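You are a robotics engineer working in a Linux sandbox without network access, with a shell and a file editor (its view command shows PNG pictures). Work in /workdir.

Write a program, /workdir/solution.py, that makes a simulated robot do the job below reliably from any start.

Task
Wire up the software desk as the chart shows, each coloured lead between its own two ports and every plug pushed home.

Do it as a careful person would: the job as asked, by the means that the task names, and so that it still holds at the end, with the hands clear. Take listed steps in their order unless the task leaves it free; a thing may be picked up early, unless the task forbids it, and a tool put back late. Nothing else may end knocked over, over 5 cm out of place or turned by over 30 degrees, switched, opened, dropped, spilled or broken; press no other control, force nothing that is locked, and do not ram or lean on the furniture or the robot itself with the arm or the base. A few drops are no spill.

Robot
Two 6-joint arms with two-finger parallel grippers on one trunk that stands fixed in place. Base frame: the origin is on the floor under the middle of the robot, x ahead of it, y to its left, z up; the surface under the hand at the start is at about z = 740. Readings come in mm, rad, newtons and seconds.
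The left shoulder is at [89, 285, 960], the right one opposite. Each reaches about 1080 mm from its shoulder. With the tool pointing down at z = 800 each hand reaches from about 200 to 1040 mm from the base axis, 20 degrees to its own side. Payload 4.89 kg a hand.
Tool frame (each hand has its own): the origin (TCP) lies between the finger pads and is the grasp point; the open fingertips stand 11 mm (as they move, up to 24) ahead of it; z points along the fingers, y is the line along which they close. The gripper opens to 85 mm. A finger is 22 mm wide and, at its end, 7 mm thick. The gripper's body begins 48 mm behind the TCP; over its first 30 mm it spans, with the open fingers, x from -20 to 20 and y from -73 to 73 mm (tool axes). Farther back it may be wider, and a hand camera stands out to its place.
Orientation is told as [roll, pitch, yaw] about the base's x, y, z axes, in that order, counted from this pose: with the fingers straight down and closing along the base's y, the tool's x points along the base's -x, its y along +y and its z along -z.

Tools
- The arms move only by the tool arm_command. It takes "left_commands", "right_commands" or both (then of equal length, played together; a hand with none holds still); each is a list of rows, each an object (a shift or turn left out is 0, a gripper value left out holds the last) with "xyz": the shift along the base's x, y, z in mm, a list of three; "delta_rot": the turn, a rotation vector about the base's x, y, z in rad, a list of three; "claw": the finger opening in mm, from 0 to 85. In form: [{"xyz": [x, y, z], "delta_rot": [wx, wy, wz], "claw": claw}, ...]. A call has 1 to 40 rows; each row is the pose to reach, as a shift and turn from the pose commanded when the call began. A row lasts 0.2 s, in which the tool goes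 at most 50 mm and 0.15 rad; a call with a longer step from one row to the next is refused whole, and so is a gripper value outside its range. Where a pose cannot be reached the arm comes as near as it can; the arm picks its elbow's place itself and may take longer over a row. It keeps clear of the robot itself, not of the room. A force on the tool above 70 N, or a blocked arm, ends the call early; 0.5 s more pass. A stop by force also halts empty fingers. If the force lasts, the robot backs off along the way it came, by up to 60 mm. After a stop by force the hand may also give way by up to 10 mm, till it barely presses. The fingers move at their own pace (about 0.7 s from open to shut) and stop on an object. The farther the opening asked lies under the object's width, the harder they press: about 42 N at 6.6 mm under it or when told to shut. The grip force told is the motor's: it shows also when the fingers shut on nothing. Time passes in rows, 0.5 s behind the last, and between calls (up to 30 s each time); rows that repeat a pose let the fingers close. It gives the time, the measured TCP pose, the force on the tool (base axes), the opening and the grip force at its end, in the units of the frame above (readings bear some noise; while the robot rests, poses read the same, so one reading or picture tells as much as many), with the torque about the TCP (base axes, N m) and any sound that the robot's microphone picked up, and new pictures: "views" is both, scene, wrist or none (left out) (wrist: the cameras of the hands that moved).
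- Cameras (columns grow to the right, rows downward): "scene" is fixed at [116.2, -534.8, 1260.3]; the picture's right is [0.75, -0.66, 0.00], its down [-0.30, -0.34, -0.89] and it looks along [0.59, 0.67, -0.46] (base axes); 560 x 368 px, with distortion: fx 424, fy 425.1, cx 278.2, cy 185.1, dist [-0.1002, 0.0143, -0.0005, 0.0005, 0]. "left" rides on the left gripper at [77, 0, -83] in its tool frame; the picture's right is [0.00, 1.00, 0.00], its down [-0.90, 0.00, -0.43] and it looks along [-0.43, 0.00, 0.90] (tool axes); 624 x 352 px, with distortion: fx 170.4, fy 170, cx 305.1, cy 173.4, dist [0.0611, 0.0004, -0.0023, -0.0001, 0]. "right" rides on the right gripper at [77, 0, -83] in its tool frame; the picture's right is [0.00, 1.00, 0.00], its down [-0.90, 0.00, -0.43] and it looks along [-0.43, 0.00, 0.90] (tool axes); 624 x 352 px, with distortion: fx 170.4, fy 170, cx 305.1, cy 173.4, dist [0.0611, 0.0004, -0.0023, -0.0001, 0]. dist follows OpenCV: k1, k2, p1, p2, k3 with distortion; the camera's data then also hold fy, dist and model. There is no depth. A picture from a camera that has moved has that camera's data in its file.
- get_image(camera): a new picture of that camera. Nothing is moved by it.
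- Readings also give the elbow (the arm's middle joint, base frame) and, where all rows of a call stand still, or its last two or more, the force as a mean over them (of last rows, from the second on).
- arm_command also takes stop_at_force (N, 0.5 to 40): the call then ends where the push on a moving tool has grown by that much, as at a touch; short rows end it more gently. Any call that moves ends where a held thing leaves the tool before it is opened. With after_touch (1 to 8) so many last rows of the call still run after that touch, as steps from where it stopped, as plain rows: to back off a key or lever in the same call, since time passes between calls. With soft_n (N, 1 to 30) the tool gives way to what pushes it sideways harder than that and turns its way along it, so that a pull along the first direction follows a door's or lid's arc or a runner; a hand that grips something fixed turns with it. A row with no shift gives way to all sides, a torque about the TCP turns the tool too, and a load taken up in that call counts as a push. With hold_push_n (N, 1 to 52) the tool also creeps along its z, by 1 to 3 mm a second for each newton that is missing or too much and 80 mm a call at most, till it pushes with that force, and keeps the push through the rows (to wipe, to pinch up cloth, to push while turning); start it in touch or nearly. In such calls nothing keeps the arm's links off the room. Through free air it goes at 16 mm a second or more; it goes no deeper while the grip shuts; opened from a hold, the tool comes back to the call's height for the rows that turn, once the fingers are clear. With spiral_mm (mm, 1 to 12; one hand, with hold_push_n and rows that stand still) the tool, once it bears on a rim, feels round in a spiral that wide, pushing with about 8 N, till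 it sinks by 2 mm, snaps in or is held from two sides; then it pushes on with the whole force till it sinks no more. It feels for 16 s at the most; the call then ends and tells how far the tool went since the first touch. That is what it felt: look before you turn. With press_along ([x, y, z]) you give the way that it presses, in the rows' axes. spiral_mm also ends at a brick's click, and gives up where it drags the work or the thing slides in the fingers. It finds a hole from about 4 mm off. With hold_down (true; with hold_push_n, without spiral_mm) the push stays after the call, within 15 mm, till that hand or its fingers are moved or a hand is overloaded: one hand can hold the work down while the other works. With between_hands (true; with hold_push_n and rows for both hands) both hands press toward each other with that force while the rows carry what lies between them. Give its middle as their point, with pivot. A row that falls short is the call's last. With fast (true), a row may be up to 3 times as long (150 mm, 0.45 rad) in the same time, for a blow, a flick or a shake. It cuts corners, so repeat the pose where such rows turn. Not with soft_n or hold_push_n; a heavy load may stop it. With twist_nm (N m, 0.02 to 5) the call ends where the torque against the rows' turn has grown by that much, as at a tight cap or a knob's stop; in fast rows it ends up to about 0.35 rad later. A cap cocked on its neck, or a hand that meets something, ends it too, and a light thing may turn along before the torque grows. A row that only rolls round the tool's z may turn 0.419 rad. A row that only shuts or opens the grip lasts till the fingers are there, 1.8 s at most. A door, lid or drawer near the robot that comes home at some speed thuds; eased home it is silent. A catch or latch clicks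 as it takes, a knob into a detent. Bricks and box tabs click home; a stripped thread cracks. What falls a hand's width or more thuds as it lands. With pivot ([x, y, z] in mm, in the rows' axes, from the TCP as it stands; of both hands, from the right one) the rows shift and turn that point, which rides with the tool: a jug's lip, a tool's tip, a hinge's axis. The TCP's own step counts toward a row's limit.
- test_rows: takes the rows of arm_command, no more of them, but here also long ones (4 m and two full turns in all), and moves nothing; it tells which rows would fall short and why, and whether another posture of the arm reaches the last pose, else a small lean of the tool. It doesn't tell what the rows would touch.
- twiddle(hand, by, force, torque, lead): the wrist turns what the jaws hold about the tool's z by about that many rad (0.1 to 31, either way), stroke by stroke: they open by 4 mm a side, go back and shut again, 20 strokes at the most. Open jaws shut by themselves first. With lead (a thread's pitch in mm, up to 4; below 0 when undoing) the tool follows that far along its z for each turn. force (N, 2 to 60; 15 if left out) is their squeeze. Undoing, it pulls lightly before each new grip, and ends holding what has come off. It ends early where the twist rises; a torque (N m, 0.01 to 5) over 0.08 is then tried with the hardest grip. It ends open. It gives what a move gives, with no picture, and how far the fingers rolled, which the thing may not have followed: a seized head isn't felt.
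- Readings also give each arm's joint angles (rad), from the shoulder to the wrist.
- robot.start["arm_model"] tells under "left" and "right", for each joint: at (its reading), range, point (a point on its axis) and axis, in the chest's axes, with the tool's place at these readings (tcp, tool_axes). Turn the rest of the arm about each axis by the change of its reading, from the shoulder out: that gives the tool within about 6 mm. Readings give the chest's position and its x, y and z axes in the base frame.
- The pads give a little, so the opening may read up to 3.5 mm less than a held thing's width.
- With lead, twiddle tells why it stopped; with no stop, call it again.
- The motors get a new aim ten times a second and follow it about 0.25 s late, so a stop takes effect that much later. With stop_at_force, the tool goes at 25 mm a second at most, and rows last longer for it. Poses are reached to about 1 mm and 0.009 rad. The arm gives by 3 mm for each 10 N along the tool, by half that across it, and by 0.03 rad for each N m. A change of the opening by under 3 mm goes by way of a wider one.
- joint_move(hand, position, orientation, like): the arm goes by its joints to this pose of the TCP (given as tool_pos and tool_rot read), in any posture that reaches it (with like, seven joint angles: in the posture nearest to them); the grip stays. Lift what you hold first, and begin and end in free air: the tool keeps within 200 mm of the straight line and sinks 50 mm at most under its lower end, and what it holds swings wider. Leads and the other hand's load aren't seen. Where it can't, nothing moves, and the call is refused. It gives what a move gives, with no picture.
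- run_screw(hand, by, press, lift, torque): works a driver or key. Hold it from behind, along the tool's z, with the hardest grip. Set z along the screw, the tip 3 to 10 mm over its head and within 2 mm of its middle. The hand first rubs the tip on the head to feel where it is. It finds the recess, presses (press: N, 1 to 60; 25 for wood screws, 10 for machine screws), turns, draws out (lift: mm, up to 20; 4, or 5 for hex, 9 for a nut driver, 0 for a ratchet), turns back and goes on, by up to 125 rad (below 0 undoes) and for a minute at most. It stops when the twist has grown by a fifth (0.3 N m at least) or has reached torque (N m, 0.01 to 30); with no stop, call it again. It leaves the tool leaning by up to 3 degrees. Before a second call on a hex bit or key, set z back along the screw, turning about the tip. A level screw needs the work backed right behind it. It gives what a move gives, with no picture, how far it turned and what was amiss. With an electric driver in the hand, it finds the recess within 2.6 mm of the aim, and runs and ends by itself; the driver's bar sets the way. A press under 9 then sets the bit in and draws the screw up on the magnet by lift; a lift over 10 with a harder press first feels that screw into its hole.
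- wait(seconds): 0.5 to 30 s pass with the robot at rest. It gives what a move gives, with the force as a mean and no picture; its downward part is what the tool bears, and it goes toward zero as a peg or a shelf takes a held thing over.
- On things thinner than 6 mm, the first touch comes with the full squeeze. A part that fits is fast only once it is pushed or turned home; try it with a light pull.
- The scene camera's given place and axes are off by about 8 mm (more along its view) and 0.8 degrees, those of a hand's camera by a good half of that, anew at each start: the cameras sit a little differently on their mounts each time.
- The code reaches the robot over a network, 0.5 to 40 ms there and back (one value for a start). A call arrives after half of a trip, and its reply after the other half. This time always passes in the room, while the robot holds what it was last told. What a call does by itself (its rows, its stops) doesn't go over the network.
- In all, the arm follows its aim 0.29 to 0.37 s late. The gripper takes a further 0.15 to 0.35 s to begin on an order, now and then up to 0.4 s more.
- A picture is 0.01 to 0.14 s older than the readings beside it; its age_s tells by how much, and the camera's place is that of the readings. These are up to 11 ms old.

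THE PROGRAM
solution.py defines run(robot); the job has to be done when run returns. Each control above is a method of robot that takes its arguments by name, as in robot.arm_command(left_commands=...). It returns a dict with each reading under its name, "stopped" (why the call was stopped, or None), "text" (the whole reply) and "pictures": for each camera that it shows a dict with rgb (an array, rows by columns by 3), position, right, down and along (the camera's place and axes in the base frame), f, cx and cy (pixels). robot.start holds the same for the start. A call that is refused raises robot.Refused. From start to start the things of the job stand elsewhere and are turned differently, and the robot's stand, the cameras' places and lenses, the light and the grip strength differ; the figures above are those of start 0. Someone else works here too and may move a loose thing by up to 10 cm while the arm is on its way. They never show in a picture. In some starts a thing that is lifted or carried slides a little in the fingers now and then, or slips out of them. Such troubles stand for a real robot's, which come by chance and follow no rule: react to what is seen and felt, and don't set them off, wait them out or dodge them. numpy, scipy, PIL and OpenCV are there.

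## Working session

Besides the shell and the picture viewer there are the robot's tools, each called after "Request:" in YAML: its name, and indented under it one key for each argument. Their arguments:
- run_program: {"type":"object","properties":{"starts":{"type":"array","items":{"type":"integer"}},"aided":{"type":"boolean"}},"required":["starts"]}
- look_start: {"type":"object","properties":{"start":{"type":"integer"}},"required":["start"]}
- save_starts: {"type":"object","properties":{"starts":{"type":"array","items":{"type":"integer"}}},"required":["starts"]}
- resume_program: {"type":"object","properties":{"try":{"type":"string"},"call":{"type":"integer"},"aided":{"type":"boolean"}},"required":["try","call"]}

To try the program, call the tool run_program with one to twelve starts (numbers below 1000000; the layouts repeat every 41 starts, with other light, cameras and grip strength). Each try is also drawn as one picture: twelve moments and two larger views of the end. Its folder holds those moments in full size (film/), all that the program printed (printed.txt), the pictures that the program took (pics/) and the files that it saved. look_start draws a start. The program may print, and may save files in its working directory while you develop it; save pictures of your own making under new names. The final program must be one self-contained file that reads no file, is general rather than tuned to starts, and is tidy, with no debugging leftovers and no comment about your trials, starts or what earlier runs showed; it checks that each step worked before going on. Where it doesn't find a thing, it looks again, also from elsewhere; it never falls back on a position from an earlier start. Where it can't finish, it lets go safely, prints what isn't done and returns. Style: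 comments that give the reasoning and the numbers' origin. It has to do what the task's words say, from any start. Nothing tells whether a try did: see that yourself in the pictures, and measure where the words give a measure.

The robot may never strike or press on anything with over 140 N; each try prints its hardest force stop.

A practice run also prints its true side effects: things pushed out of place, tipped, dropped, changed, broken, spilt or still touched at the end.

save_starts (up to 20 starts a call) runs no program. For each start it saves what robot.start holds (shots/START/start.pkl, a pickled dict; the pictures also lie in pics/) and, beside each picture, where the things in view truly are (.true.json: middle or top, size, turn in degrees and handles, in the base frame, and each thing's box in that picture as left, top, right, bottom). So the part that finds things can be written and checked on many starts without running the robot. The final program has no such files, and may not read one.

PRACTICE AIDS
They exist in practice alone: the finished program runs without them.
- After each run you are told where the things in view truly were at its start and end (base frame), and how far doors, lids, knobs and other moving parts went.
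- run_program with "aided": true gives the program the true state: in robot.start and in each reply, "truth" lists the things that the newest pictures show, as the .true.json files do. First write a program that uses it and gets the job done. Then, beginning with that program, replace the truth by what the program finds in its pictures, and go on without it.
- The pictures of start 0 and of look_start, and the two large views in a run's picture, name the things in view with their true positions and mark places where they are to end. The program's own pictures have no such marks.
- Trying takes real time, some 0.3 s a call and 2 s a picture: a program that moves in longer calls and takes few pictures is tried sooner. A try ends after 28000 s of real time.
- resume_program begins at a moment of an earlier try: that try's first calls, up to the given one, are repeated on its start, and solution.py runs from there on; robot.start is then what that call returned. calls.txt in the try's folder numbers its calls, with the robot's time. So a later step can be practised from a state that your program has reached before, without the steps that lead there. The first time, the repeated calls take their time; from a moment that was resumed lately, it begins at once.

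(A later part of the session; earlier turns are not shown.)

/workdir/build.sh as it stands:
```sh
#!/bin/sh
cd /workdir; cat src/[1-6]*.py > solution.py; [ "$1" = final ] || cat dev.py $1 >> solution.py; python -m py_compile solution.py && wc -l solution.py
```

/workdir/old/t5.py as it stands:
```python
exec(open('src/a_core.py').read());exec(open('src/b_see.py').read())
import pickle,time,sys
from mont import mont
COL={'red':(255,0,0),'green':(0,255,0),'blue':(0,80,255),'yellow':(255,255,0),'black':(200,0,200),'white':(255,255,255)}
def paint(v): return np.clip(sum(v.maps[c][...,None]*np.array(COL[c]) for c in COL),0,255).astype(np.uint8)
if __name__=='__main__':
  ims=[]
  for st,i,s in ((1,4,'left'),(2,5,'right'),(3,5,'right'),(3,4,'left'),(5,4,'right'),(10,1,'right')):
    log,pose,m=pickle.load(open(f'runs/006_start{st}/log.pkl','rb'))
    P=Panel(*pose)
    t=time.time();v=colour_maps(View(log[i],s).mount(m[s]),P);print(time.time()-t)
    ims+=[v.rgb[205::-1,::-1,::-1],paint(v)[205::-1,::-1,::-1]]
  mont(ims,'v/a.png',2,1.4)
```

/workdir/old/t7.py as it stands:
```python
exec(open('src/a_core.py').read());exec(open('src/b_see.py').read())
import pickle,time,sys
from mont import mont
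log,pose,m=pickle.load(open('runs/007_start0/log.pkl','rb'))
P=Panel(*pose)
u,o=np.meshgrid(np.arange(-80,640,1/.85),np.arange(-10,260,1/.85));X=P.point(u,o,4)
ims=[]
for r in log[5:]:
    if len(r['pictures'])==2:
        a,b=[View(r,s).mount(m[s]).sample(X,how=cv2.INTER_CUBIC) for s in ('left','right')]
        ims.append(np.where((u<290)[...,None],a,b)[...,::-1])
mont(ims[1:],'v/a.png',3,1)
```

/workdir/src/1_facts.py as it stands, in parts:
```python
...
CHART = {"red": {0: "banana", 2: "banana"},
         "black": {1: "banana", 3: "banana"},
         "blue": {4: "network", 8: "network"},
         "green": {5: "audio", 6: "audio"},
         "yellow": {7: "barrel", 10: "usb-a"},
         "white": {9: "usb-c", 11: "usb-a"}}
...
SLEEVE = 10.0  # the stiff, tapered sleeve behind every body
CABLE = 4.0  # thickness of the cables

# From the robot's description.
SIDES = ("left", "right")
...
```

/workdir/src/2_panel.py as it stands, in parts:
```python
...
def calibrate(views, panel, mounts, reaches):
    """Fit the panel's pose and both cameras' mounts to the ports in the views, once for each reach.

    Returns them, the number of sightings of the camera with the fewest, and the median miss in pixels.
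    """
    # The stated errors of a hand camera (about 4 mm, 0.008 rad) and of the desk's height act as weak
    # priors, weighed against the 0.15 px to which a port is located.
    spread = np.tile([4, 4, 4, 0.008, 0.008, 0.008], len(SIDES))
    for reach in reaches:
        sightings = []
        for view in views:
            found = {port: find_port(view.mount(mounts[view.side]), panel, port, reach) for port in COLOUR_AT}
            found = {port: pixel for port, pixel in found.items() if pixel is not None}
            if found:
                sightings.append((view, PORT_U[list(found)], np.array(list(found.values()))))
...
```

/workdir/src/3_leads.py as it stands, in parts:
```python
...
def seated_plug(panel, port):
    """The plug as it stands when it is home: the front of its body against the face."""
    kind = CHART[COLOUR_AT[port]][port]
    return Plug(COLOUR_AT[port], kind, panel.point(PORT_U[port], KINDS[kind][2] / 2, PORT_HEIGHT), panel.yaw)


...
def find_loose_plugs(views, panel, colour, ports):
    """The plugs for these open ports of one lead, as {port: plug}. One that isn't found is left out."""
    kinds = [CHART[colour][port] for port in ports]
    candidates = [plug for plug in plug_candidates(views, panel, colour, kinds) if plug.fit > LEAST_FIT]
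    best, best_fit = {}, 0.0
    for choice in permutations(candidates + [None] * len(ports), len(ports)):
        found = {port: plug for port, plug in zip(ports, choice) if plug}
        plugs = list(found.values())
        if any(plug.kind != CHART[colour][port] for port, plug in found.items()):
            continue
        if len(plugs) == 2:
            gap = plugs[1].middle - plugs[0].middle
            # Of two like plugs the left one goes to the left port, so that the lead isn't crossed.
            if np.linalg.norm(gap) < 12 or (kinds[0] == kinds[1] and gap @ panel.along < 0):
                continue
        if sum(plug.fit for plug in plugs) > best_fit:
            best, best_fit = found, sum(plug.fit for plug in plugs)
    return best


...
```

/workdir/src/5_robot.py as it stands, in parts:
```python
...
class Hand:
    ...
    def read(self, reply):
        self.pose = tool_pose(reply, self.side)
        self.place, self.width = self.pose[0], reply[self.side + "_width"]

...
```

```bash
cd /workdir && cat src/5_robot.py src/6_job.py
```

```text
# ---------------------------------------------------------------------------------------------------
# Moving the hands. A pose is a pair: the TCP's place and the tool's axes.
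# ---------------------------------------------------------------------------------------------------
GENTLE = 5.0  # ends a guarded move: ten times the force's noise, and less than pulls a plug out
PUSH = 20.0  # a plug takes about 10 N to go home


def turn_between(start, end):
    return Rotation.from_matrix(end @ start.T).as_rotvec()


def turned(axes, turn):
    return Rotation.from_rotvec(turn).as_matrix() @ axes


def shifted(pose, shift):
    return pose[0] + shift, pose[1]


def withdrawn(pose, way):
    """The pose drawn back along the fingers."""
    return shifted(pose, -way * pose[1][:, 2])


class Hand:
    """One hand's readings and its aim: the pose last commanded, from which a call's rows count."""

    def __init__(self, side, reply):
        self.side = side
        self.read(reply)
        self.aim = self.pose

    def read(self, reply):
        self.pose = tool_pose(reply, self.side)
        self.place, self.width = self.pose[0], reply[self.side + "_width"]

    def path(self, poses, step):
        """The way through the poses, cut into rows well inside the limits of 50 mm and 0.15 rad."""
        path = [self.aim]
        for goal, goal_axes in poses:
            place, axes = path[-1]
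            turn = turn_between(axes, goal_axes)
            count = int(np.ceil(max(np.linalg.norm(goal - place) / step, np.linalg.norm(turn) / 0.12, 1)))
            path += [(place + k / count * (goal - place), turned(axes, k / count * turn)) for k in range(1, count + 1)]
        return path[1:]

    def row(self, pose):
        return {"xyz": (pose[0] - self.aim[0]).tolist(), "delta_rot": turn_between(self.aim[1], pose[1]).tolist()}

    def aim_at(self, goal, trust):
        """Take goal as the aim, moved toward the measured pose by the share trust."""
        self.aim = goal[0] + trust * (self.place - goal[0]), turned(goal[1], trust * turn_between(goal[1], self.pose[1]))


class Robot:
    """Moves by absolute poses, and keeps what the microphone picks up."""

    def __init__(self, robot):
        self.robot, self.reply, self.heard = robot, robot.start, []
        self.hands = {side: Hand(side, robot.start) for side in SIDES}

    def command(self, **arguments):
        self.reply = self.robot.arm_command(**arguments)
        for line in re.findall(r"heard:(.*)", self.reply["text"]):
            self.heard += re.findall(r"snap|pop", line)
        for hand in self.hands.values():
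            hand.read(self.reply)

    def move(self, ways, claw=None, step=40.0, trust=0.4, **options):
        """Take each hand of ways ({hand: poses}) through its poses. True if all of them got there.

        claw is an opening for the first hand. The commanded pose is never told, so in free air the
        aim is drawn toward the readings by the share trust, which keeps it from drifting.
        """
        paths = {hand: hand.path(poses, step) for hand, poses in ways.items()}
        count = max(map(len, paths.values())) + 1  # one row at rest, for the arm's lag
        for first in range(0, count, 40):
            parts = {hand: [path[min(k, len(path) - 1)] for k in range(first, min(first + 40, count))]
                     for hand, path in paths.items()}
            rows = {hand.side + "_commands": [hand.row(pose) for pose in part] for hand, part in parts.items()}
            if claw is not None:
                next(iter(rows.values()))[0]["claw"] = float(claw)
            self.command(**rows, **options)
            short = any(np.linalg.norm(hand.place - part[-1][0]) > 6 for hand, part in parts.items())
            failed = short or bool(self.reply["stopped"])
            for hand, part in parts.items():
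                hand.aim_at(part[-1], 1.0 if failed else trust)
            if failed:
                return False
        return True

    def settle(self, hand, pose, free_along, within):
        """Correct the 1 or 2 mm that friction in the joints leaves, except along the way that comes next."""
        for _ in range(3):
            error = pose[0] - hand.place
            if np.linalg.norm(error - (error @ free_along) * free_along) < within:
                break
            hand.aim = hand.place, hand.aim[1]
            self.move({hand: [pose]}, trust=0.0, stop_at_force=GENTLE)

    def grip(self, hand, opening):
        self.command(**{hand.side + "_commands": [{"claw": float(opening)}, {}, {}]})

    def push(self, hand, direction, spiral):
        """Press along direction, feeling round for the hole. True if a plug was heard to snap home."""
        before = len(self.heard)
        self.command(**{hand.side + "_commands": [{}] * 3}, hold_push_n=PUSH, spiral_mm=spiral,
                     press_along=direction.tolist())
        hand.aim = hand.pose
        return self.heard[before:][-1:] == ["snap"]


# ---------------------------------------------------------------------------------------------------
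# The job
# ---------------------------------------------------------------------------------------------------
TRAVEL_HEIGHT = 155.0  # of the TCP; the fingertips then clear the tallest device by 25 mm
HOVER = 50.0  # from this far above its grasp a plug is in full view of the hand's camera
CARRY_LIFT = 28.0  # above the ports, so that a carried plug passes over the seated ones
MOST_TRIES, MOST_TOWS = 7, 3  # for each plug

# Camera places (u, out, height, yaw, tilt) of the left and the right hand.
# For the calibration the ports are seen from near, from both sides and from above.
CALIBRATION = [((130, 170, 170, 0, 25), (450, 170, 170, 0, 25)),
               ((150, 160, 130, 30, 40), (470, 160, 130, 30, 40)),
               ((110, 160, 130, -30, 40), (430, 160, 130, -30, 40)),
               ((130, 105, 190, 0, 6), (450, 105, 190, 0, 6))]
# Cables run mostly toward the devices, so views side by side tell their heights.
SURVEY = [((40, 110, 255), (370, 150, 255)), ((210, 150, 255), (540, 110, 255))]
# If a plug is missing: closer, from farther out and from the desk's ends.
SEARCH = [((150, 80, 200), (440, 80, 200)), ((150, 280, 255), (440, 280, 255)), ((-10, 200, 220), (600, 200, 220))]
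PARKED = {"left": (-30, 260, 330), "right": (620, 260, 330)}


class Job:
    def __init__(self, robot):
        self.robot = Robot(robot)
        self.hands = list(self.robot.hands.values())
        self.panel = self.mounts = None
        self.seated = set()  # ports whose plug was heard to snap home and has been seen there since
        self.tries = dict.fromkeys(COLOUR_AT, 0)
        self.tows = dict.fromkeys(COLOUR_AT, 0)

    # ----- looking -----

    def look(self, poses, **options):
        """Take both hands to their poses and return the reply with their pictures."""
        self.robot.move({hand: [pose] for hand, pose in zip(self.hands, poses)}, views="wrist", **options)
        return self.robot.reply

    def desk_views(self, stations):
        replies = [self.look([self.panel.camera_pose(*place) for place in station]) for station in stations]
        return [DeskView(reply, side, self.panel, self.mounts[side]) for reply in replies for side in SIDES]

    def find_devices(self):
        """Find the panel and calibrate the cameras, from another place if the first gives no sure answer."""
        for x, y in ((660, 0), (600, 100), (700, -100), (560, 0)):
            reply = self.look([(np.array([x, y + aside, DESK_Z + 190]), attitude(0, np.radians(35)))
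                               for aside in (170, -170)])
            views = [View(reply, side) for side in SIDES]
            panel, score = max(map(find_panel, views), key=lambda found: found[1])
            if score < 0.55:  # the devices give 0.7 or more
                continue
            panel, mounts, _, _ = calibrate(views, panel, dict.fromkeys(SIDES, np.zeros(6)), (14,))
            for station in CALIBRATION:
                reply = self.look([panel.camera_pose(*place) for place in station])
                views += [View(reply, side) for side in SIDES]
            self.panel, self.mounts, count, miss = calibrate(views, panel, mounts, (14, 6, 3))
            if count >= 10 and miss < 0.35:  # a good fit has about 25 sightings a camera and misses by 0.15 px
                return True
        self.panel = None
        return False

    def in_port(self, views, port):
        """Whether a plug stands in this port. An empty port fits at 0 or less, a taken one at 0.65 or more."""
        home = seated_plug(self.panel, port)
        plug = refit(views, home)
        along, across, up = home.local(plug.middle)
        return plug.fit > 0.3 and abs(across) < 6 and abs(up) < 8 and along > -home.tip

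    def survey(self):
        """Look at the desk, check the seated plugs, and return the obstacles and the loose plugs by port."""
        views = self.desk_views(SURVEY)
        self.seated = {port for port in self.seated if self.in_port(views, port)}
        for stations in ([], SEARCH):
            views += self.desk_views(stations)
            loose = {}
            for colour, ends in CHART.items():
                ports = [port for port in ends if port not in self.seated]
                loose.update(find_loose_plugs(views, self.panel, colour, ports) if ports else {})
            if len(loose) + len(self.seated) == len(PORTS):
                break
        return Obstacles(self.panel, self.seated, find_cables(views, self.panel)), loose

    # ----- moving one hand -----

    def approach(self, hand, pose, opening):
        """Bring the hand over a pose while the other makes room; returns its view from there, or None."""
        other, = (h for h in self.hands if h is not hand)
        hover = withdrawn(pose, HOVER)
        above = shifted(hover, (self.panel.desk_z + TRAVEL_HEIGHT - hover[0][2]) * UP)
        if not (self.robot.move({hand: [above], other: [self.panel.camera_pose(*PARKED[other.side])]}, claw=opening)
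                and self.robot.move({hand: [hover]}, step=20, views="wrist")):
            return None
        return DeskView(self.robot.reply, hand.side, self.panel, self.mounts[hand.side])

    def sweep(self, hand, plug, grasp):
        """Push the cable off the plug with shut fingers, then open them there, which holds it aside."""
        robot, skimming = self.robot, grasp.skimming_pose(self.panel, plug)
        entry = shifted(skimming, grasp.sweep)
        if not robot.move({hand: [withdrawn(entry, 35)]}, claw=0, step=10):
            return False
        robot.move({hand: [entry]}, step=4, stop_at_force=GENTLE)
        robot.settle(hand, entry, grasp.sweep / np.linalg.norm(grasp.sweep), 0.6)
        if not robot.move({hand: [skimming]}, step=3, trust=0.0, stop_at_force=GENTLE):
            return False
        robot.settle(hand, skimming, UP, 0.8)
        robot.grip(hand, grasp.opening)
        return True

    def come_down(self, hand, pose):
        """Go to just above a pose and get well centred on it."""
        near = withdrawn(pose, 14)
        arrived = self.robot.move({hand: [near]}, step=5, stop_at_force=GENTLE)
        if arrived:
            self.robot.settle(hand, near, UP, 0.8)
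        return arrived

    def take(self, hand, pose, slack):
        """Go the last bit down and shut the fingers, unless something kept them more than slack too high."""
        if not self.robot.move({hand: [pose]}, step=2.5, trust=0.0, stop_at_force=GENTLE):
            hand.aim = hand.pose  # they have landed on a cable, and shall not press on it
        if hand.place[2] - pose[0][2] > slack:
            return False
        self.robot.grip(hand, 0)
        return True

    def leave(self, hand, opening):
        """Open the fingers just enough and draw them out along their length, then up to travel height."""
        self.robot.grip(hand, opening)
        clear = withdrawn(hand.aim, 45)
        self.robot.move({hand: [clear]}, step=15)
        above = clear[0] + max(0, self.panel.desk_z + TRAVEL_HEIGHT - clear[0][2]) * UP
        self.robot.move({hand: [(above, attitude(np.arctan2(-clear[1][0, 1], clear[1][1, 1]), 0.0))]})

    def carry(self, hand, poses, force=GENTLE):
        """Move with a held plug, stopping if its lead catches. True if it got there still in the fingers."""
        width = hand.width
        return self.robot.move({hand: poses}, stop_at_force=force) and abs(hand.width - width) < 2

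    # ----- the steps of the work -----

    def pick(self, hand, plug, grasp):
        """Grasp a loose plug. Returns it as last seen, and what went wrong or None."""
        panel = self.panel
        view = self.approach(hand, grasp.pose(panel, plug), grasp.opening)
        if view is None:
            return plug, "the hand did not get over it"
        seen = refit([view], plug)
        if seen.fit < min(SURE_FIT, plug.fit) - 0.3 or np.linalg.norm((seen.middle - plug.middle)[:2]) > 5:
            return plug, "it no longer lay where it was seen"
        plug = seen if seen.fit > plug.fit - 0.1 else plug
        pose = grasp.pose(panel, plug)
        in_place = self.come_down(hand, pose) if grasp.sweep is None else self.sweep(hand, plug, grasp)
        if not (in_place and self.take(hand, pose, top_of(panel, plug) - grasp.gap - 2)):
            return plug, "something was in the fingers' way"
        # The pads read a plug's width to 0.4 mm; a cable caught beside it adds 2 mm or more.
        for on_edge, width in enumerate(KINDS[plug.kind][:2]):
            if abs(hand.width - width) < 1.2:
                middle = plug.middle if on_edge == plug.on_edge else np.append(plug.middle[:2], panel.desk_z + plug.width / 2)
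                return Plug(plug.colour, plug.kind, middle, plug.yaw, bool(on_edge)), None
        return plug, f"the fingers closed on {hand.width} mm"

    def connect(self, hand, obstacles, plug, port, grasp):
        """Take a loose plug and push it home in its port. Returns what went wrong, or None."""
        panel = self.panel
        plug, trouble = self.pick(hand, plug, grasp)
        if trouble:
            return trouble
        held = hand.pose
        home = grasp.home_pose(panel, plug, port, hand.place)
        ready = shifted(home, -(plug.tip + 5) * panel.inward)
        over = shifted(ready, CARRY_LIFT * UP - 12 * panel.inward)
        freed = shifted(withdrawn(held, 2), -way_from_under(obstacles, plug, grasp) * plug.ahead)
        lifted = withdrawn(freed, over[0][2] - freed[0][2])
        # It is turned toward the devices only when far enough out for its tip to pass their faces.
        turned_in = lifted[0] - max(0, panel.local(over[0])[1] + 10 - panel.local(lifted[0])[1]) * panel.inward, home[1]
        if not self.carry(hand, [withdrawn(held, 2), freed, lifted]):
            trouble = "its lead caught as it was lifted"
        elif plug.on_edge:
            trouble = "it lay on its edge"
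        elif not self.carry(hand, [turned_in, over]):
            trouble = "its lead caught on the way"
        elif self.insert(hand, plug, ready):
            self.seated.add(port)
            return None
        else:
            trouble = "it did not snap home"
            self.robot.move({hand: [ready, over]}, step=15)
        if abs(hand.width - plug.width) > 2:
            return "it slipped from the fingers"
        self.lay_down(hand, obstacles, plug, held)
        return trouble

    def insert(self, hand, plug, ready):
        """Push the held plug home from the pose ready; a wider spiral finds the hole if it has slid in the fingers."""
        robot, inward = self.robot, self.panel.inward
        if not self.carry(hand, [shifted(ready, -6 * inward), ready]):
            return False
        for spiral in (4, 9):
            robot.settle(hand, ready, inward, 0.5)
            if robot.push(hand, inward, spiral):
                return True
            if abs(hand.width - plug.width) > 2:
                return False
            robot.move({hand: [shifted(hand.pose, ((ready[0] - hand.place) @ inward) * inward), ready]}, step=5)
        return False

    def lay_down(self, hand, obstacles, plug, held):
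        """Put a plug that was grasped at the pose held down in the open, where it can be grasped afresh."""
        place = free_place(obstacles, plug)
        pose = shifted(held, place.middle - plug.middle + UP)
        if plug.on_edge:
            # Rolled by 50 degrees it is past its balance and falls flat. The wrist leans to its own side,
            # and the fingers stay high enough for the lower one to open.
            roll = np.radians(50) * plug.ahead * (-1 if hand.side == "left" else 1) * np.sign(plug.ahead[0])
            lift = (plug.height / 2 * np.cos(np.radians(50)) + (plug.width / 2 + 12) * np.sin(np.radians(50))
                    - plug.height / 2)
            pose = place.middle + turned(pose[0] - place.middle, roll) + lift * UP, turned(pose[1], roll)
        self.carry(hand, [(np.append(pose[0][:2], max(hand.place[2], pose[0][2] + 15)), pose[1])], 2 * GENTLE)
        self.robot.move({hand: [pose]}, step=4, stop_at_force=GENTLE)

    def tow(self, hand, pinch, goal):
        """Pinch a cable and draw it to the goal, low over the desk, so that its plug slides into the open."""
        if not (self.approach(hand, pinch, CABLE + 10) and self.come_down(hand, pinch) and self.take(hand, pinch, 2)
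                and 0.8 < hand.width < CABLE + 1):  # a cable sinks into the pads and reads 1.3 to 3.5 mm
            return "the fingers did not close on its cable"
        self.carry(hand, [withdrawn(pinch, 5), withdrawn(goal, 5), withdrawn(goal, 1)])
        return None

    def work_on_one(self, obstacles, loose):
        """Choose a loose plug and either connect it or, if it can't be grasped, tow it into the open."""
        sides = {port: min(SIDES, key=lambda side: max(overreach(side, place, 0)
                                                       for place in (plug.middle, self.panel.port(port))))
                 for port, plug in loose.items()}
        grasps = {port: best_grasp(obstacles, plug, port, sides[port])
                  for port, plug in loose.items() if self.tries[port] < MOST_TRIES}
        # A plug that is awkward, doubtful or has failed may be freed by moving the others, so it waits if it can.
        port = next_port(obstacles, loose, {
            port: 0.3 * min(grasp.cost, TOW_ABOVE) + 2 * self.tries[port] + 10 * max(0, SURE_FIT - loose[port].fit)
            for port, grasp in grasps.items()})
        plug, grasp, hand = loose[port], grasps[port], self.robot.hands[sides[port]]
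        # A grasp that has failed twice is worse than it looks.
        awkward = grasp.cost > TOW_ABOVE or self.tries[port] >= 2 + 2 * self.tows[port]
        tow = plan_tow(obstacles, plug) if awkward and self.tows[port] < MOST_TOWS else None
        if tow:
            self.tows[port] += 1
            trouble = self.tow(hand, *tow)
        elif grasp.cost < IMPOSSIBLE:
            trouble = self.connect(hand, obstacles, plug, port, grasp)
        else:
            trouble = "there is no room to grasp it"
        self.leave(hand, max(hand.width, plug.width) + 8)
        if trouble:
            self.tries[port] += 1
            print(f"The {plug.colour} plug for {PORTS[port][0]}: {trouble}.")

    def wire_up(self):
        if not self.find_devices():
            print("The devices were not found.")
            return
        for _ in range(5 * len(PORTS)):
            obstacles, loose = self.survey()
            if all(self.tries[port] >= MOST_TRIES for port in loose):
                break
            self.work_on_one(obstacles, loose)

    def finish(self):
        if self.panel:
            self.look([self.panel.camera_pose(*PARKED[side]) for side in SIDES])
        missing = [f"{COLOUR_AT[port]} to {PORTS[port][0]}" for port in sorted(set(COLOUR_AT) - self.seated)]
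        print("Not done: " + ", ".join(missing) + "." if missing else "All twelve plugs are home.")


def run(robot):
    job = Job(robot)
    job.wire_up()
    job.finish()
```

```bash
cd /workdir && cat lib.py film.py t5.py t7.py; ls runs; nproc; free -g
```

```text
import glob,pickle,time,sys,json
for f in sorted(glob.glob('/workdir/src/[1-6]*.py')): exec(compile(open(f).read(),f,'exec'))
from mont import mont
BGR={'red':(0,0,255),'green':(0,200,0),'blue':(255,80,0),'yellow':(0,220,255),'white':(255,255,255),'black':(0,0,0)}
def ortho(views,P,s=1.0,h=4,u0=-100,u1=680,o1=300):
    u,o=np.meshgrid(np.arange(u0,u1,1/s),np.arange(-10,o1,1/s));X=P.point(u,o,h)
    out=np.zeros(u.shape+(3,),np.uint8);best=np.full(u.shape,1e9)
    for v in views:
        im,=v.sample(X,[v.rgb],cv2.INTER_CUBIC)
        d=np.linalg.norm(X-v.place,axis=-1)+1000*~v.shows(X)
        m=d<best;out[m]=im[m][:,::-1];best[m]=d[m]
    def px(p):
        a,b,_=P.local(np.asarray(p));return np.int32(np.round(np.stack([(a-u0)*s,(b+10)*s],-1)))
    return out,px
def drawplug(im,px,p,col=(255,0,255),txt=None):
    c=px(p.point(np.array([1,1,-1,-1])*p.length/2,np.array([1,-1,-1,1])*p.width/2))
    cv2.polylines(im,[c],True,col,1);cv2.line(im,tuple(px(p.point(p.length/2)).tolist()),tuple(px(p.point(p.length/2+p.tip)).tolist()),col,1)
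    cv2.putText(im,txt or '%d'%(p.fit*100),tuple((px(p.point(-p.length))+[4,8]).tolist()),0,.38,col,1)
def load(run):
    log,pose,m,rounds=pickle.load(open(glob.glob(f'/workdir/runs/{run}/log.pkl')[0],'rb'))
    for r in log:
        for p in r['pictures'].values(): p['rgb']=cv2.imdecode(p['rgb'],1)
    return log,Panel(*pose),m,rounds
def round_views(log,P,m,n):
    "views of the survey that ended with call n"
    rs=[];k=n
    while k>0 and len(log[k-1]['pictures'])==2 and len(rs)<5 and abs(log[k-1]['left_tool_rot'][1])<.02: rs.insert(0,log[k-1]);k-=1
    return [DeskView(r,s,P,m[s]) for r in rs for s in SIDES]
exec(open('lib.py').read())
log,P,m,rounds=load(sys.argv[1]);sel=eval(sys.argv[2]) if len(sys.argv)>2 else range(len(rounds));s=float(sys.argv[3]) if len(sys.argv)>3 else .62
ims=[]
for i in sel:
    if i>=len(rounds): break
    n,seated=rounds[i][:2];im,px=ortho(round_views(log,P,m,n),P,s,o1=260,u0=-80,u1=660)
    cv2.putText(im,'%d #%d'%(i,n),(15,im.shape[0]-6),0,.5,(255,0,255),1);ims.append(im)
mont(ims,'v/a.png',max(1,int(1900/ims[0].shape[1])),1)
exec(open('lib.py').read())
for run in sys.argv[1:]:
    log,P,m,rounds=load(run)
    vs=[View(r,s) for r in log[:5] for s in SIDES]
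    P2,m2,n,e=calibrate(vs,P,m,(6,3));print(P.pose.round(2),P2.pose.round(2),n,e.round(3))
    seated=set()
    for i,(n,st) in enumerate(rounds[:16]):
        vs=round_views(log,P2,m2,n)[:4];seated|=st
        if i<4 or i%2: continue
        o=[]
        for c in CHART:
            ports=[k for k in CHART[c] if k not in seated]
            if not ports: continue
            cand=plug_candidates(vs,P2,c,[CHART[c][k] for k in ports])
            f=find_loose_plugs(vs,P2,c,ports)
            for k,p in f.items(): o.append('%d:%.2f%s'%(k,p.fit,'E'*p.on_edge))
            o.append('(%.2f)'%max([p.fit for p in cand if all(np.linalg.norm(p.middle-q.middle)>12 for q in f.values())],default=0))
        print(i,' '.join(o))
exec(open('lib.py').read())
for run,i in (('008_start3',0),('008_start3',5),('008_start3',14),('008_start0',0),('008_start0',10)):
    log,P,m,rounds=load(run);seated=set().union(*[r[1] for r in rounds[:i+1]])
    vs=round_views(log,P,m,rounds[i][0])[:4]
    loose={}
    for c in CHART:
        ports=[k for k in CHART[c] if k not in seated]
        if ports: loose.update(find_loose_plugs(vs,P,c,ports))
    ob=Obstacles(P,seated,find_cables(vs,P));t1=time.time()
    G={k:best_grasp(ob,p,k,'left' if p.middle[1]+P.port(k)[1]>0 else 'right') for k,p in loose.items()};t2=time.time()
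    for k,g in G.items():
        if g.cost>3: 
            tw=plan_tow(ob,loose[k])
            print(' ',k,np.round(P.local(loose[k].middle)),round(np.degrees(loose[k].yaw)),'back',g.back,'tilt',round(np.degrees(g.tilt)),'gap',g.gap,round(np.degrees(g.swivel)),round(g.opening),None if g.sweep is None else g.sweep.round(),'cost',round(g.cost,1),'under',round(way_from_under(ob,loose[k],g)),tw and [np.round(P.local(p[0]))[:2] for p in tw],np.round(P.local(free_place(ob,loose[k]).middle)))
    t2=time.time();print(run,i,next_port(ob,loose,{k:.3*min(g.cost,20) for k,g in G.items()}),round(t2-t1,1),round(time.time()-t2,1))
002_start1
003_start0
004_start0
005_start0
006_start1
006_start10
006_start2
006_start3
006_start4
006_start5
007_start0
008_start0
008_start3
2
               total        used        free      shared  buff/cache   available
Mem:               3           0           3           0           0           3
Swap:              0           0           0
```

View /workdir/start0/pics/000_scene.png

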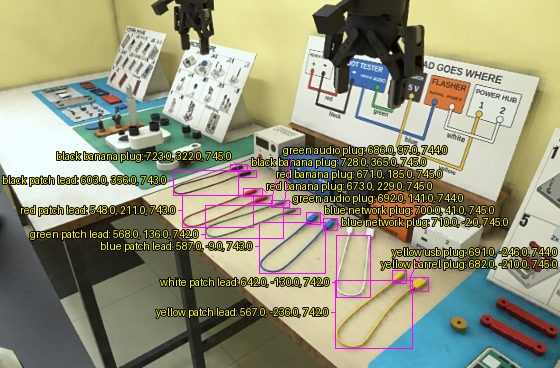

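```bash
cd /workdir && python - <<'E'
import re
p='src/3_leads.py';s=open(p).read()
old=s[s.index("        if len(plugs) == 2:\n            gap"):s.index("        if sum(plug.fit for plug in plugs) > best_fit:")]
new='''        ends = plugs + [seated_plug(panel, port) for port in CHART[colour] if port not in ports]
        if len(ends) == 2 and not 12 < np.linalg.norm(ends[1].middle - ends[0].middle) < LEAD:
            continue
        # Of two like plugs the left one goes to the left port, so that the lead isn't crossed.
        if len(plugs) == 2 and kinds[0] == kinds[1] and (plugs[1].middle - plugs[0].middle) @ panel.along < 0:
            continue
'''
s=s.replace(old,new);open(p,'w').write(s)
p='src/1_facts.py';s=open(p).read()
s=s.replace("CABLE = 4.0  # thickness of the cables\n","CABLE = 4.0  # thickness of the cables\nLEAD = 430.0  # length of a lead between the middles of its plugs\n");open(p,'w').write(s)
p='src/2_panel.py';s=open(p).read()
s=s.replace('''    # The stated errors of a hand camera (about 4 mm, 0.008 rad) and of the desk's height act as weak
    # priors, weighed against the 0.15 px to which a port is located.''','''    # The stated errors of a hand camera (about 4 mm, 0.008 rad) and the stated height of the desk act as
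    # priors, weighed against the 0.15 px to which a port is located.''');open(p,'w').write(s)
E
./build.sh && python t7.py
```

```text
1267 solution.py
  2 [189. 130.   4.] 2 back 25.5 tilt 5 gap 4.4 0 20 None cost 5.2 under 0 [array([192., 180.]), array([112., 190.])] [168. 143.   4.]
  11 [474. 162.   5.] -21 back 19.5 tilt 0 gap 4.4 0 26 None cost 6.6 under 0 [array([452., 224.]), array([372., 227.])] [449. 162.   5.]
008_start3 0 8 0.8 0.3
  4 [290. 107.   5.] 33 back 16.5 tilt 21 gap 0.5 0 24 [-6. 10.  0.] cost 7.0 under 0 [array([370., 203.]), array([305., 286.])] [277. 129.   5.]
  9 [437. 150.   5.] -20 back 16.5 tilt 10 gap 0.5 0 22 [  9. -20.   0.] cost 13.6 under 0 [array([419., 199.]), array([365., 224.])] [462. 107.   5.]
  11 [473. 161.   5.] -20 back 16.5 tilt 10 gap 0.5 0 26 [8. 9. 0.] cost 7.3 under 0 [array([453., 223.]), array([535., 289.])] [473. 111.   5.]
008_start3 5 3 1.1 0.1
  4 [298. 162.   6.] 43 back 28.5 tilt 10 gap 4.4 0 20 None cost 11.2 under 15 [array([347., 216.]), array([267., 284.])] [273. 206.   6.]
008_start3 14 4 0.7 0.0
  11 [420.  31.   5.] 35 back 25.5 tilt 5 gap 4.4 -10 30 None cost 10.2 under 0 [array([444.,  65.]), array([432., 144.])] [458.  96.   5.]
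008_start0 0 3 0.8 0.3
  7 [529.  33.   4.] -9 back 16.5 tilt 0 gap 0.5 0 20 None cost 100.0 under 20 [array([522.,  74.]), array([512., 133.])] [529.  83.   4.]
008_start0 10 9 0.6 0.0
```

Request:
run_program:
  starts: [0,2,3,4,12,16]

```text
start 0: the program ran to its end; ended at 721 s after 263 calls; force stops 0; side effects: none; picture: runs/009_start0/film.png
truly, at the start (base frame, mm): red patch lead middle [548.0, 211.0, 743.0]; red banana plug middle [673.0, 229.0, 745.0], turned -92.0 degrees; red banana plug middle [671.0, 185.0, 745.0], turned -92.0 degrees; black patch lead middle [603.0, 356.0, 743.0]; black banana plug middle [728.0, 365.0, 745.0], turned -96.0 degrees; black banana plug middle [723.0, 322.0, 745.0], turned -96.0 degrees; blue patch lead middle [587.0, -9.0, 743.0]; blue network plug middle [700.0, 41.0, 745.0], turned -76.0 degrees; blue network plug middle [710.0, -2.0, 745.0], turned -76.0 degrees; green patch lead middle [568.0, 136.0, 742.0]; green audio plug middle [692.0, 141.0, 744.0], turned -98.0 degrees; green audio plug middle [686.0, 97.0, 744.0], turned -98.0 degrees; yellow patch lead middle [567.0, -236.0, 742.0]; yellow barrel plug middle [682.0, -210.0, 745.0], turned -86.0 degrees; yellow usb plug middle [691.0, -246.0, 744.0], turned -93.0 degrees; white patch lead middle [642.0, -130.0, 742.0]
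truly, at the end (base frame, mm): red patch lead middle [653.0, 272.0, 758.0]; red banana plug middle [772.0, 337.0, 772.0], turned -90.0 degrees; red banana plug middle [772.0, 223.0, 772.0], turned -90.0 degrees; black patch lead middle [655.0, 252.0, 756.0]; black banana plug middle [772.0, 291.0, 772.0], turned -90.0 degrees; black banana plug middle [772.0, 179.0, 772.0], turned -90.0 degrees; blue patch lead middle [665.0, 28.0, 758.0]; blue network plug middle [772.0, 135.0, 772.0], turned -90.0 degrees; blue network plug middle [772.0, -80.0, 772.0], turned -90.0 degrees; green patch lead middle [653.0, 59.0, 756.0]; green audio plug middle [773.0, 91.0, 772.0], turned -90.0 degrees; green audio plug middle [773.0, 29.0, 772.0], turned -90.0 degrees; yellow patch lead middle [661.0, -104.0, 755.0]; yellow barrel plug middle [770.0, -15.0, 771.0], turned -90.0 degrees; yellow usb plug middle [770.0, -193.0, 773.0], turned -90.0 degrees; white patch lead middle [653.0, -127.0, 747.0]
The white plug for hub 2: the fingers closed on 0.2 mm.
The white plug for hub 2: the fingers closed on 0.1 mm.
The white plug for hub 2: the fingers did not close on its cable.
The white plug for hub 2: the fingers closed on 0.2 mm.
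The white plug for hub 2: the fingers did not close on its cable.
The white plug for hub 2: the fingers closed on 0.1 mm.
The white plug for hub 2: the fingers did not close on its cable.
Not done: white to hub 2.
SUMMARY seated 11 tries {11: 7} tows {11: 3} pops 0 clock 721 real 756 cpu 111

start 2: the program ran to its end; ended at 567 s after 190 calls; force stops 0; side effects: none; picture: runs/009_start2/film.png
truly, at the start (base frame, mm): red patch lead middle [676.0, 90.0, 743.0]; red banana plug middle [789.0, 145.0, 745.0], turned -74.0 degrees; red banana plug middle [801.0, 103.0, 745.0], turned -74.0 degrees; black patch lead middle [577.0, 164.0, 743.0]; black banana plug middle [680.0, 235.0, 745.0], turned -65.0 degrees; black banana plug middle [699.0, 195.0, 745.0], turned -65.0 degrees; blue patch lead middle [658.0, -65.0, 745.0]; blue network plug middle [781.0, -84.0, 745.0], turned -107.0 degrees; blue network plug middle [766.0, -126.0, 745.0], turned -109.0 degrees; green patch lead middle [621.0, -9.0, 744.0]; green audio plug middle [735.0, 39.0, 745.0], turned -77.0 degrees; green audio plug middle [744.0, -4.0, 745.0], turned -81.0 degrees; yellow patch lead middle [575.0, -337.0, 742.0]; yellow barrel plug middle [689.0, -294.0, 745.0], turned -79.0 degrees; yellow usb plug middle [696.0, -337.0, 744.0], turned -79.0 degrees; white patch lead middle [548.0, -43.0, 744.0]
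truly, at the end (base frame, mm): red patch lead middle [705.0, 162.0, 757.0]; red banana plug middle [822.0, 237.0, 772.0], turned -90.0 degrees; red banana plug middle [822.0, 123.0, 772.0], turned -90.0 degrees; black patch lead middle [702.0, 142.0, 758.0]; black banana plug middle [822.0, 191.0, 772.0], turned -90.0 degrees; black banana plug middle [822.0, 79.0, 772.0], turned -90.0 degrees; blue patch lead middle [720.0, -93.0, 759.0]; blue network plug middle [822.0, 35.0, 772.0], turned -89.0 degrees; blue network plug middle [822.0, -180.0, 772.0], turned -90.0 degrees; green patch lead middle [685.0, -110.0, 748.0]; green audio plug middle [691.0, 12.0, 744.0], turned 179.0 degrees; green audio plug middle [681.0, 11.0, 744.0], turned -180.0 degrees; yellow patch lead middle [711.0, -205.0, 755.0]; yellow barrel plug middle [821.0, -115.0, 772.0], turned -90.0 degrees; yellow usb plug middle [820.0, -292.0, 772.0], turned -91.0 degrees; white patch lead middle [713.0, -251.0, 759.0]
The green plug for tester AUDIO: the fingers closed on 1.8 mm.
Not done: green to tester AUDIO, green to speaker LINE.
SUMMARY seated 10 tries {5: 1} tows {8: 1} pops 0 clock 567 real 694 cpu 102

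start 3: the program ran to its end; ended at 777 s after 273 calls; force stops 0; side effects: none; picture: runs/009_start3/film.png
truly, at the start (base frame, mm): red patch lead middle [633.0, 115.0, 743.0]; red banana plug middle [756.0, 142.0, 745.0], turned -88.0 degrees; red banana plug middle [757.0, 98.0, 745.0], turned -87.0 degrees; black patch lead middle [703.0, 223.0, 743.0]; black banana plug middle [810.0, 288.0, 745.0], turned -68.0 degrees; black banana plug middle [826.0, 248.0, 745.0], turned -68.0 degrees; blue patch lead middle [634.0, -69.0, 744.0]; blue network plug middle [752.0, -26.0, 745.0], turned -76.0 degrees; blue network plug middle [755.0, -67.0, 745.0], turned -82.0 degrees; green patch lead middle [711.0, 73.0, 742.0]; green audio plug middle [836.0, 90.0, 744.0], turned -115.0 degrees; green audio plug middle [818.0, 50.0, 744.0], turned -115.0 degrees; yellow patch lead middle [678.0, -204.0, 742.0]; yellow barrel plug middle [801.0, -225.0, 745.0], turned -119.0 degrees; yellow usb plug middle [779.0, -263.0, 744.0], turned -119.0 degrees; white patch lead middle [609.0, -129.0, 743.0]
truly, at the end (base frame, mm): red patch lead middle [753.0, 222.0, 758.0]; red banana plug middle [872.0, 287.0, 772.0], turned -90.0 degrees; red banana plug middle [872.0, 173.0, 772.0], turned -90.0 degrees; black patch lead middle [755.0, 202.0, 756.0]; black banana plug middle [872.0, 241.0, 772.0], turned -90.0 degrees; black banana plug middle [872.0, 129.0, 772.0], turned -90.0 degrees; blue patch lead middle [766.0, -34.0, 756.0]; blue network plug middle [872.0, 85.0, 772.0], turned -89.0 degrees; blue network plug middle [872.0, -130.0, 772.0], turned -91.0 degrees; green patch lead middle [792.0, -48.0, 758.0]; green audio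 plug middle [873.0, 41.0, 772.0], turned -90.0 degrees; green audio plug middle [873.0, -21.0, 772.0], turned -90.0 degrees; yellow patch lead middle [765.0, -178.0, 759.0]; yellow barrel plug middle [871.0, -65.0, 772.0], turned -89.0 degrees; yellow usb plug middle [870.0, -243.0, 772.0], turned -89.0 degrees; white patch lead middle [757.0, -220.0, 758.0]
The blue plug for tester SERVICE: the hand did not get over it.
The white plug for flasher POWER: the fingers closed on 2.4 mm.
The white plug for flasher POWER: its lead caught on the way.
SUMMARY seated 12 tries {4: 1, 9: 2} tows {9: 1} pops 0 clock 776 real 918 cpu 142

start 4: the program ran to its end; ended at 600 s after 208 calls; force stops 0; side effects: none; picture: runs/009_start4/film.png
truly, at the start (base frame, mm): red patch lead middle [544.0, 23.0, 743.0]; red banana plug middle [654.0, 84.0, 745.0], turned -71.0 degrees; red banana plug middle [668.0, 42.0, 745.0], turned -71.0 degrees; black patch lead middle [521.0, 186.0, 743.0]; black banana plug middle [646.0, 186.0, 745.0], turned -100.0 degrees; black banana plug middle [639.0, 143.0, 745.0], turned -100.0 degrees; blue patch lead middle [555.0, -200.0, 743.0]; blue network plug middle [666.0, -145.0, 745.0], turned -70.0 degrees; blue network plug middle [677.0, -187.0, 745.0], turned -77.0 degrees; green patch lead middle [588.0, -76.0, 742.0]; green audio plug middle [700.0, -21.0, 744.0], turned -74.0 degrees; green audio plug middle [712.0, -63.0, 744.0], turned -74.0 degrees; yellow patch lead middle [580.0, -318.0, 742.0]; yellow barrel plug middle [704.0, -319.0, 745.0], turned -124.0 degrees; yellow usb plug middle [679.0, -355.0, 744.0], turned -124.0 degrees; white patch lead middle [497.0, -282.0, 742.0]
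truly, at the end (base frame, mm): red patch lead middle [652.0, 130.0, 756.0]; red banana plug middle [772.0, 187.0, 772.0], turned -90.0 degrees; red banana plug middle [772.0, 73.0, 772.0], turned -90.0 degrees; black patch lead middle [652.0, 84.0, 757.0]; black banana plug middle [772.0, 141.0, 772.0], turned -90.0 degrees; black banana plug middle [772.0, 29.0, 772.0], turned -90.0 degrees; blue patch lead middle [664.0, -122.0, 760.0]; blue network plug middle [772.0, -15.0, 772.0], turned -90.0 degrees; blue network plug middle [772.0, -230.0, 772.0], turned -90.0 degrees; green patch lead middle [653.0, -92.0, 756.0]; green audio plug middle [773.0, -59.0, 772.0], turned -90.0 degrees; green audio plug middle [773.0, -121.0, 772.0], turned -90.0 degrees; yellow patch lead middle [670.0, -285.0, 761.0]; yellow barrel plug middle [771.0, -165.0, 772.0], turned -90.0 degrees; yellow usb plug middle [770.0, -343.0, 773.0], turned -90.0 degrees; white patch lead middle [656.0, -326.0, 759.0]
SUMMARY seated 12 tries {} tows {} pops 0 clock 600 real 671 cpu 98

start 12: the program ran to its end; ended at 826 s after 294 calls; force stops 0; side effects: none; picture: runs/009_start12/film.png
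truly, at the start (base frame, mm): red patch lead middle [618.0, 11.0, 743.0]; red banana plug middle [726.0, 43.0, 745.0], turned -96.0 degrees; red banana plug middle [754.0, -7.0, 745.0], turned -87.0 degrees; black patch lead middle [471.0, 41.0, 743.0]; black banana plug middle [581.0, 100.0, 745.0], turned -70.0 degrees; black banana plug middle [596.0, 61.0, 745.0], turned -75.0 degrees; blue patch lead middle [575.0, -38.0, 746.0]; blue network plug middle [688.0, -90.0, 745.0], turned -121.0 degrees; blue network plug middle [661.0, -125.0, 745.0], turned -124.0 degrees; green patch lead middle [545.0, -7.0, 743.0]; green audio plug middle [672.0, -4.0, 744.0], turned -96.0 degrees; green audio plug middle [660.0, -42.0, 745.0], turned -94.0 degrees; yellow patch lead middle [631.0, -301.0, 742.0]; yellow barrel plug middle [753.0, -302.0, 745.0], turned -101.0 degrees; yellow usb plug middle [744.0, -345.0, 744.0], turned -101.0 degrees; white patch lead middle [526.0, -189.0, 742.0]
truly, at the end (base frame, mm): red patch lead middle [652.0, 180.0, 757.0]; red banana plug middle [772.0, 237.0, 772.0], turned -90.0 degrees; red banana plug middle [772.0, 123.0, 772.0], turned -90.0 degrees; black patch lead middle [652.0, 137.0, 758.0]; black banana plug middle [772.0, 191.0, 772.0], turned -90.0 degrees; black banana plug middle [772.0, 79.0, 772.0], turned -90.0 degrees; blue patch lead middle [668.0, -79.0, 756.0]; blue network plug middle [772.0, 35.0, 772.0], turned -88.0 degrees; blue network plug middle [772.0, -180.0, 772.0], turned -90.0 degrees; green patch lead middle [654.0, -54.0, 756.0]; green audio plug middle [773.0, -9.0, 772.0], turned -90.0 degrees; green audio plug middle [773.0, -71.0, 772.0], turned -90.0 degrees; yellow patch lead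 middle [658.0, -210.0, 758.0]; yellow barrel plug middle [768.0, -116.0, 772.0], turned -87.0 degrees; yellow usb plug middle [770.0, -291.0, 773.0], turned -95.0 degrees; white patch lead middle [661.0, -238.0, 752.0]
The green plug for speaker LINE: something was in the fingers' way.
The white plug for hub 2: its lead caught as it was lifted.
The white plug for flasher POWER: the fingers closed on 16.2 mm.
The white plug for flasher POWER: the fingers did not close on its cable.
The white plug for flasher POWER: the fingers did not close on its cable.
The white plug for flasher POWER: there is no room to grasp it.
The white plug for flasher POWER: there is no room to grasp it.
The white plug for flasher POWER: there is no room to grasp it.
The white plug for flasher POWER: there is no room to grasp it.
Not done: white to flasher POWER.
SUMMARY seated 11 tries {6: 1, 9: 7, 11: 1} tows {9: 3} pops 0 clock 825 real 891 cpu 163

start 16: the program ran to its end; ended at 529 s after 174 calls; force stops 0; side effects: none; picture: runs/009_start16/film.png
truly, at the start (base frame, mm): red patch lead middle [730.0, 21.0, 743.0]; red banana plug middle [836.0, 88.0, 745.0], turned -68.0 degrees; red banana plug middle [852.0, 47.0, 745.0], turned -68.0 degrees; black patch lead middle [679.0, 225.0, 743.0]; black banana plug middle [803.0, 207.0, 745.0], turned -108.0 degrees; black banana plug middle [790.0, 165.0, 745.0], turned -108.0 degrees; blue patch lead middle [713.0, -80.0, 745.0]; blue network plug middle [829.0, -133.0, 745.0], turned -122.0 degrees; blue network plug middle [790.0, -174.0, 745.0], turned -127.0 degrees; green patch lead middle [734.0, -47.0, 744.0]; green audio plug middle [850.0, 2.0, 744.0], turned -80.0 degrees; green audio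 plug middle [856.0, -43.0, 745.0], turned -72.0 degrees; yellow patch lead middle [719.0, -422.0, 742.0]; yellow barrel plug middle [834.0, -393.0, 745.0], turned -79.0 degrees; yellow usb plug middle [842.0, -436.0, 744.0], turned -79.0 degrees; white patch lead middle [696.0, -246.0, 742.0]
truly, at the end (base frame, mm): red patch lead middle [754.0, 114.0, 756.0]; red banana plug middle [872.0, 187.0, 772.0], turned -90.0 degrees; red banana plug middle [872.0, 73.0, 772.0], turned -90.0 degrees; black patch lead middle [753.0, 94.0, 758.0]; black banana plug middle [872.0, 141.0, 772.0], turned -90.0 degrees; black banana plug middle [872.0, 29.0, 772.0], turned -90.0 degrees; blue patch lead middle [766.0, -125.0, 756.0]; blue network plug middle [872.0, -15.0, 772.0], turned -90.0 degrees; blue network plug middle [873.0, -229.0, 772.0], turned -90.0 degrees; green patch lead middle [744.0, -89.0, 747.0]; green audio plug middle [815.0, 7.0, 744.0], turned -41.0 degrees; green audio plug middle [826.0, 1.0, 745.0], turned -51.0 degrees; yellow patch lead middle [763.0, -272.0, 759.0]; yellow barrel plug middle [871.0, -165.0, 772.0], turned -90.0 degrees; yellow usb plug middle [870.0, -343.0, 773.0], turned -89.0 degrees; white patch lead middle [750.0, -315.0, 751.0]
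Not done: green to tester AUDIO, green to speaker LINE, white to flasher POWER.
SUMMARY seated 9 tries {} tows {} pops 0 clock 528 real 583 cpu 121
```

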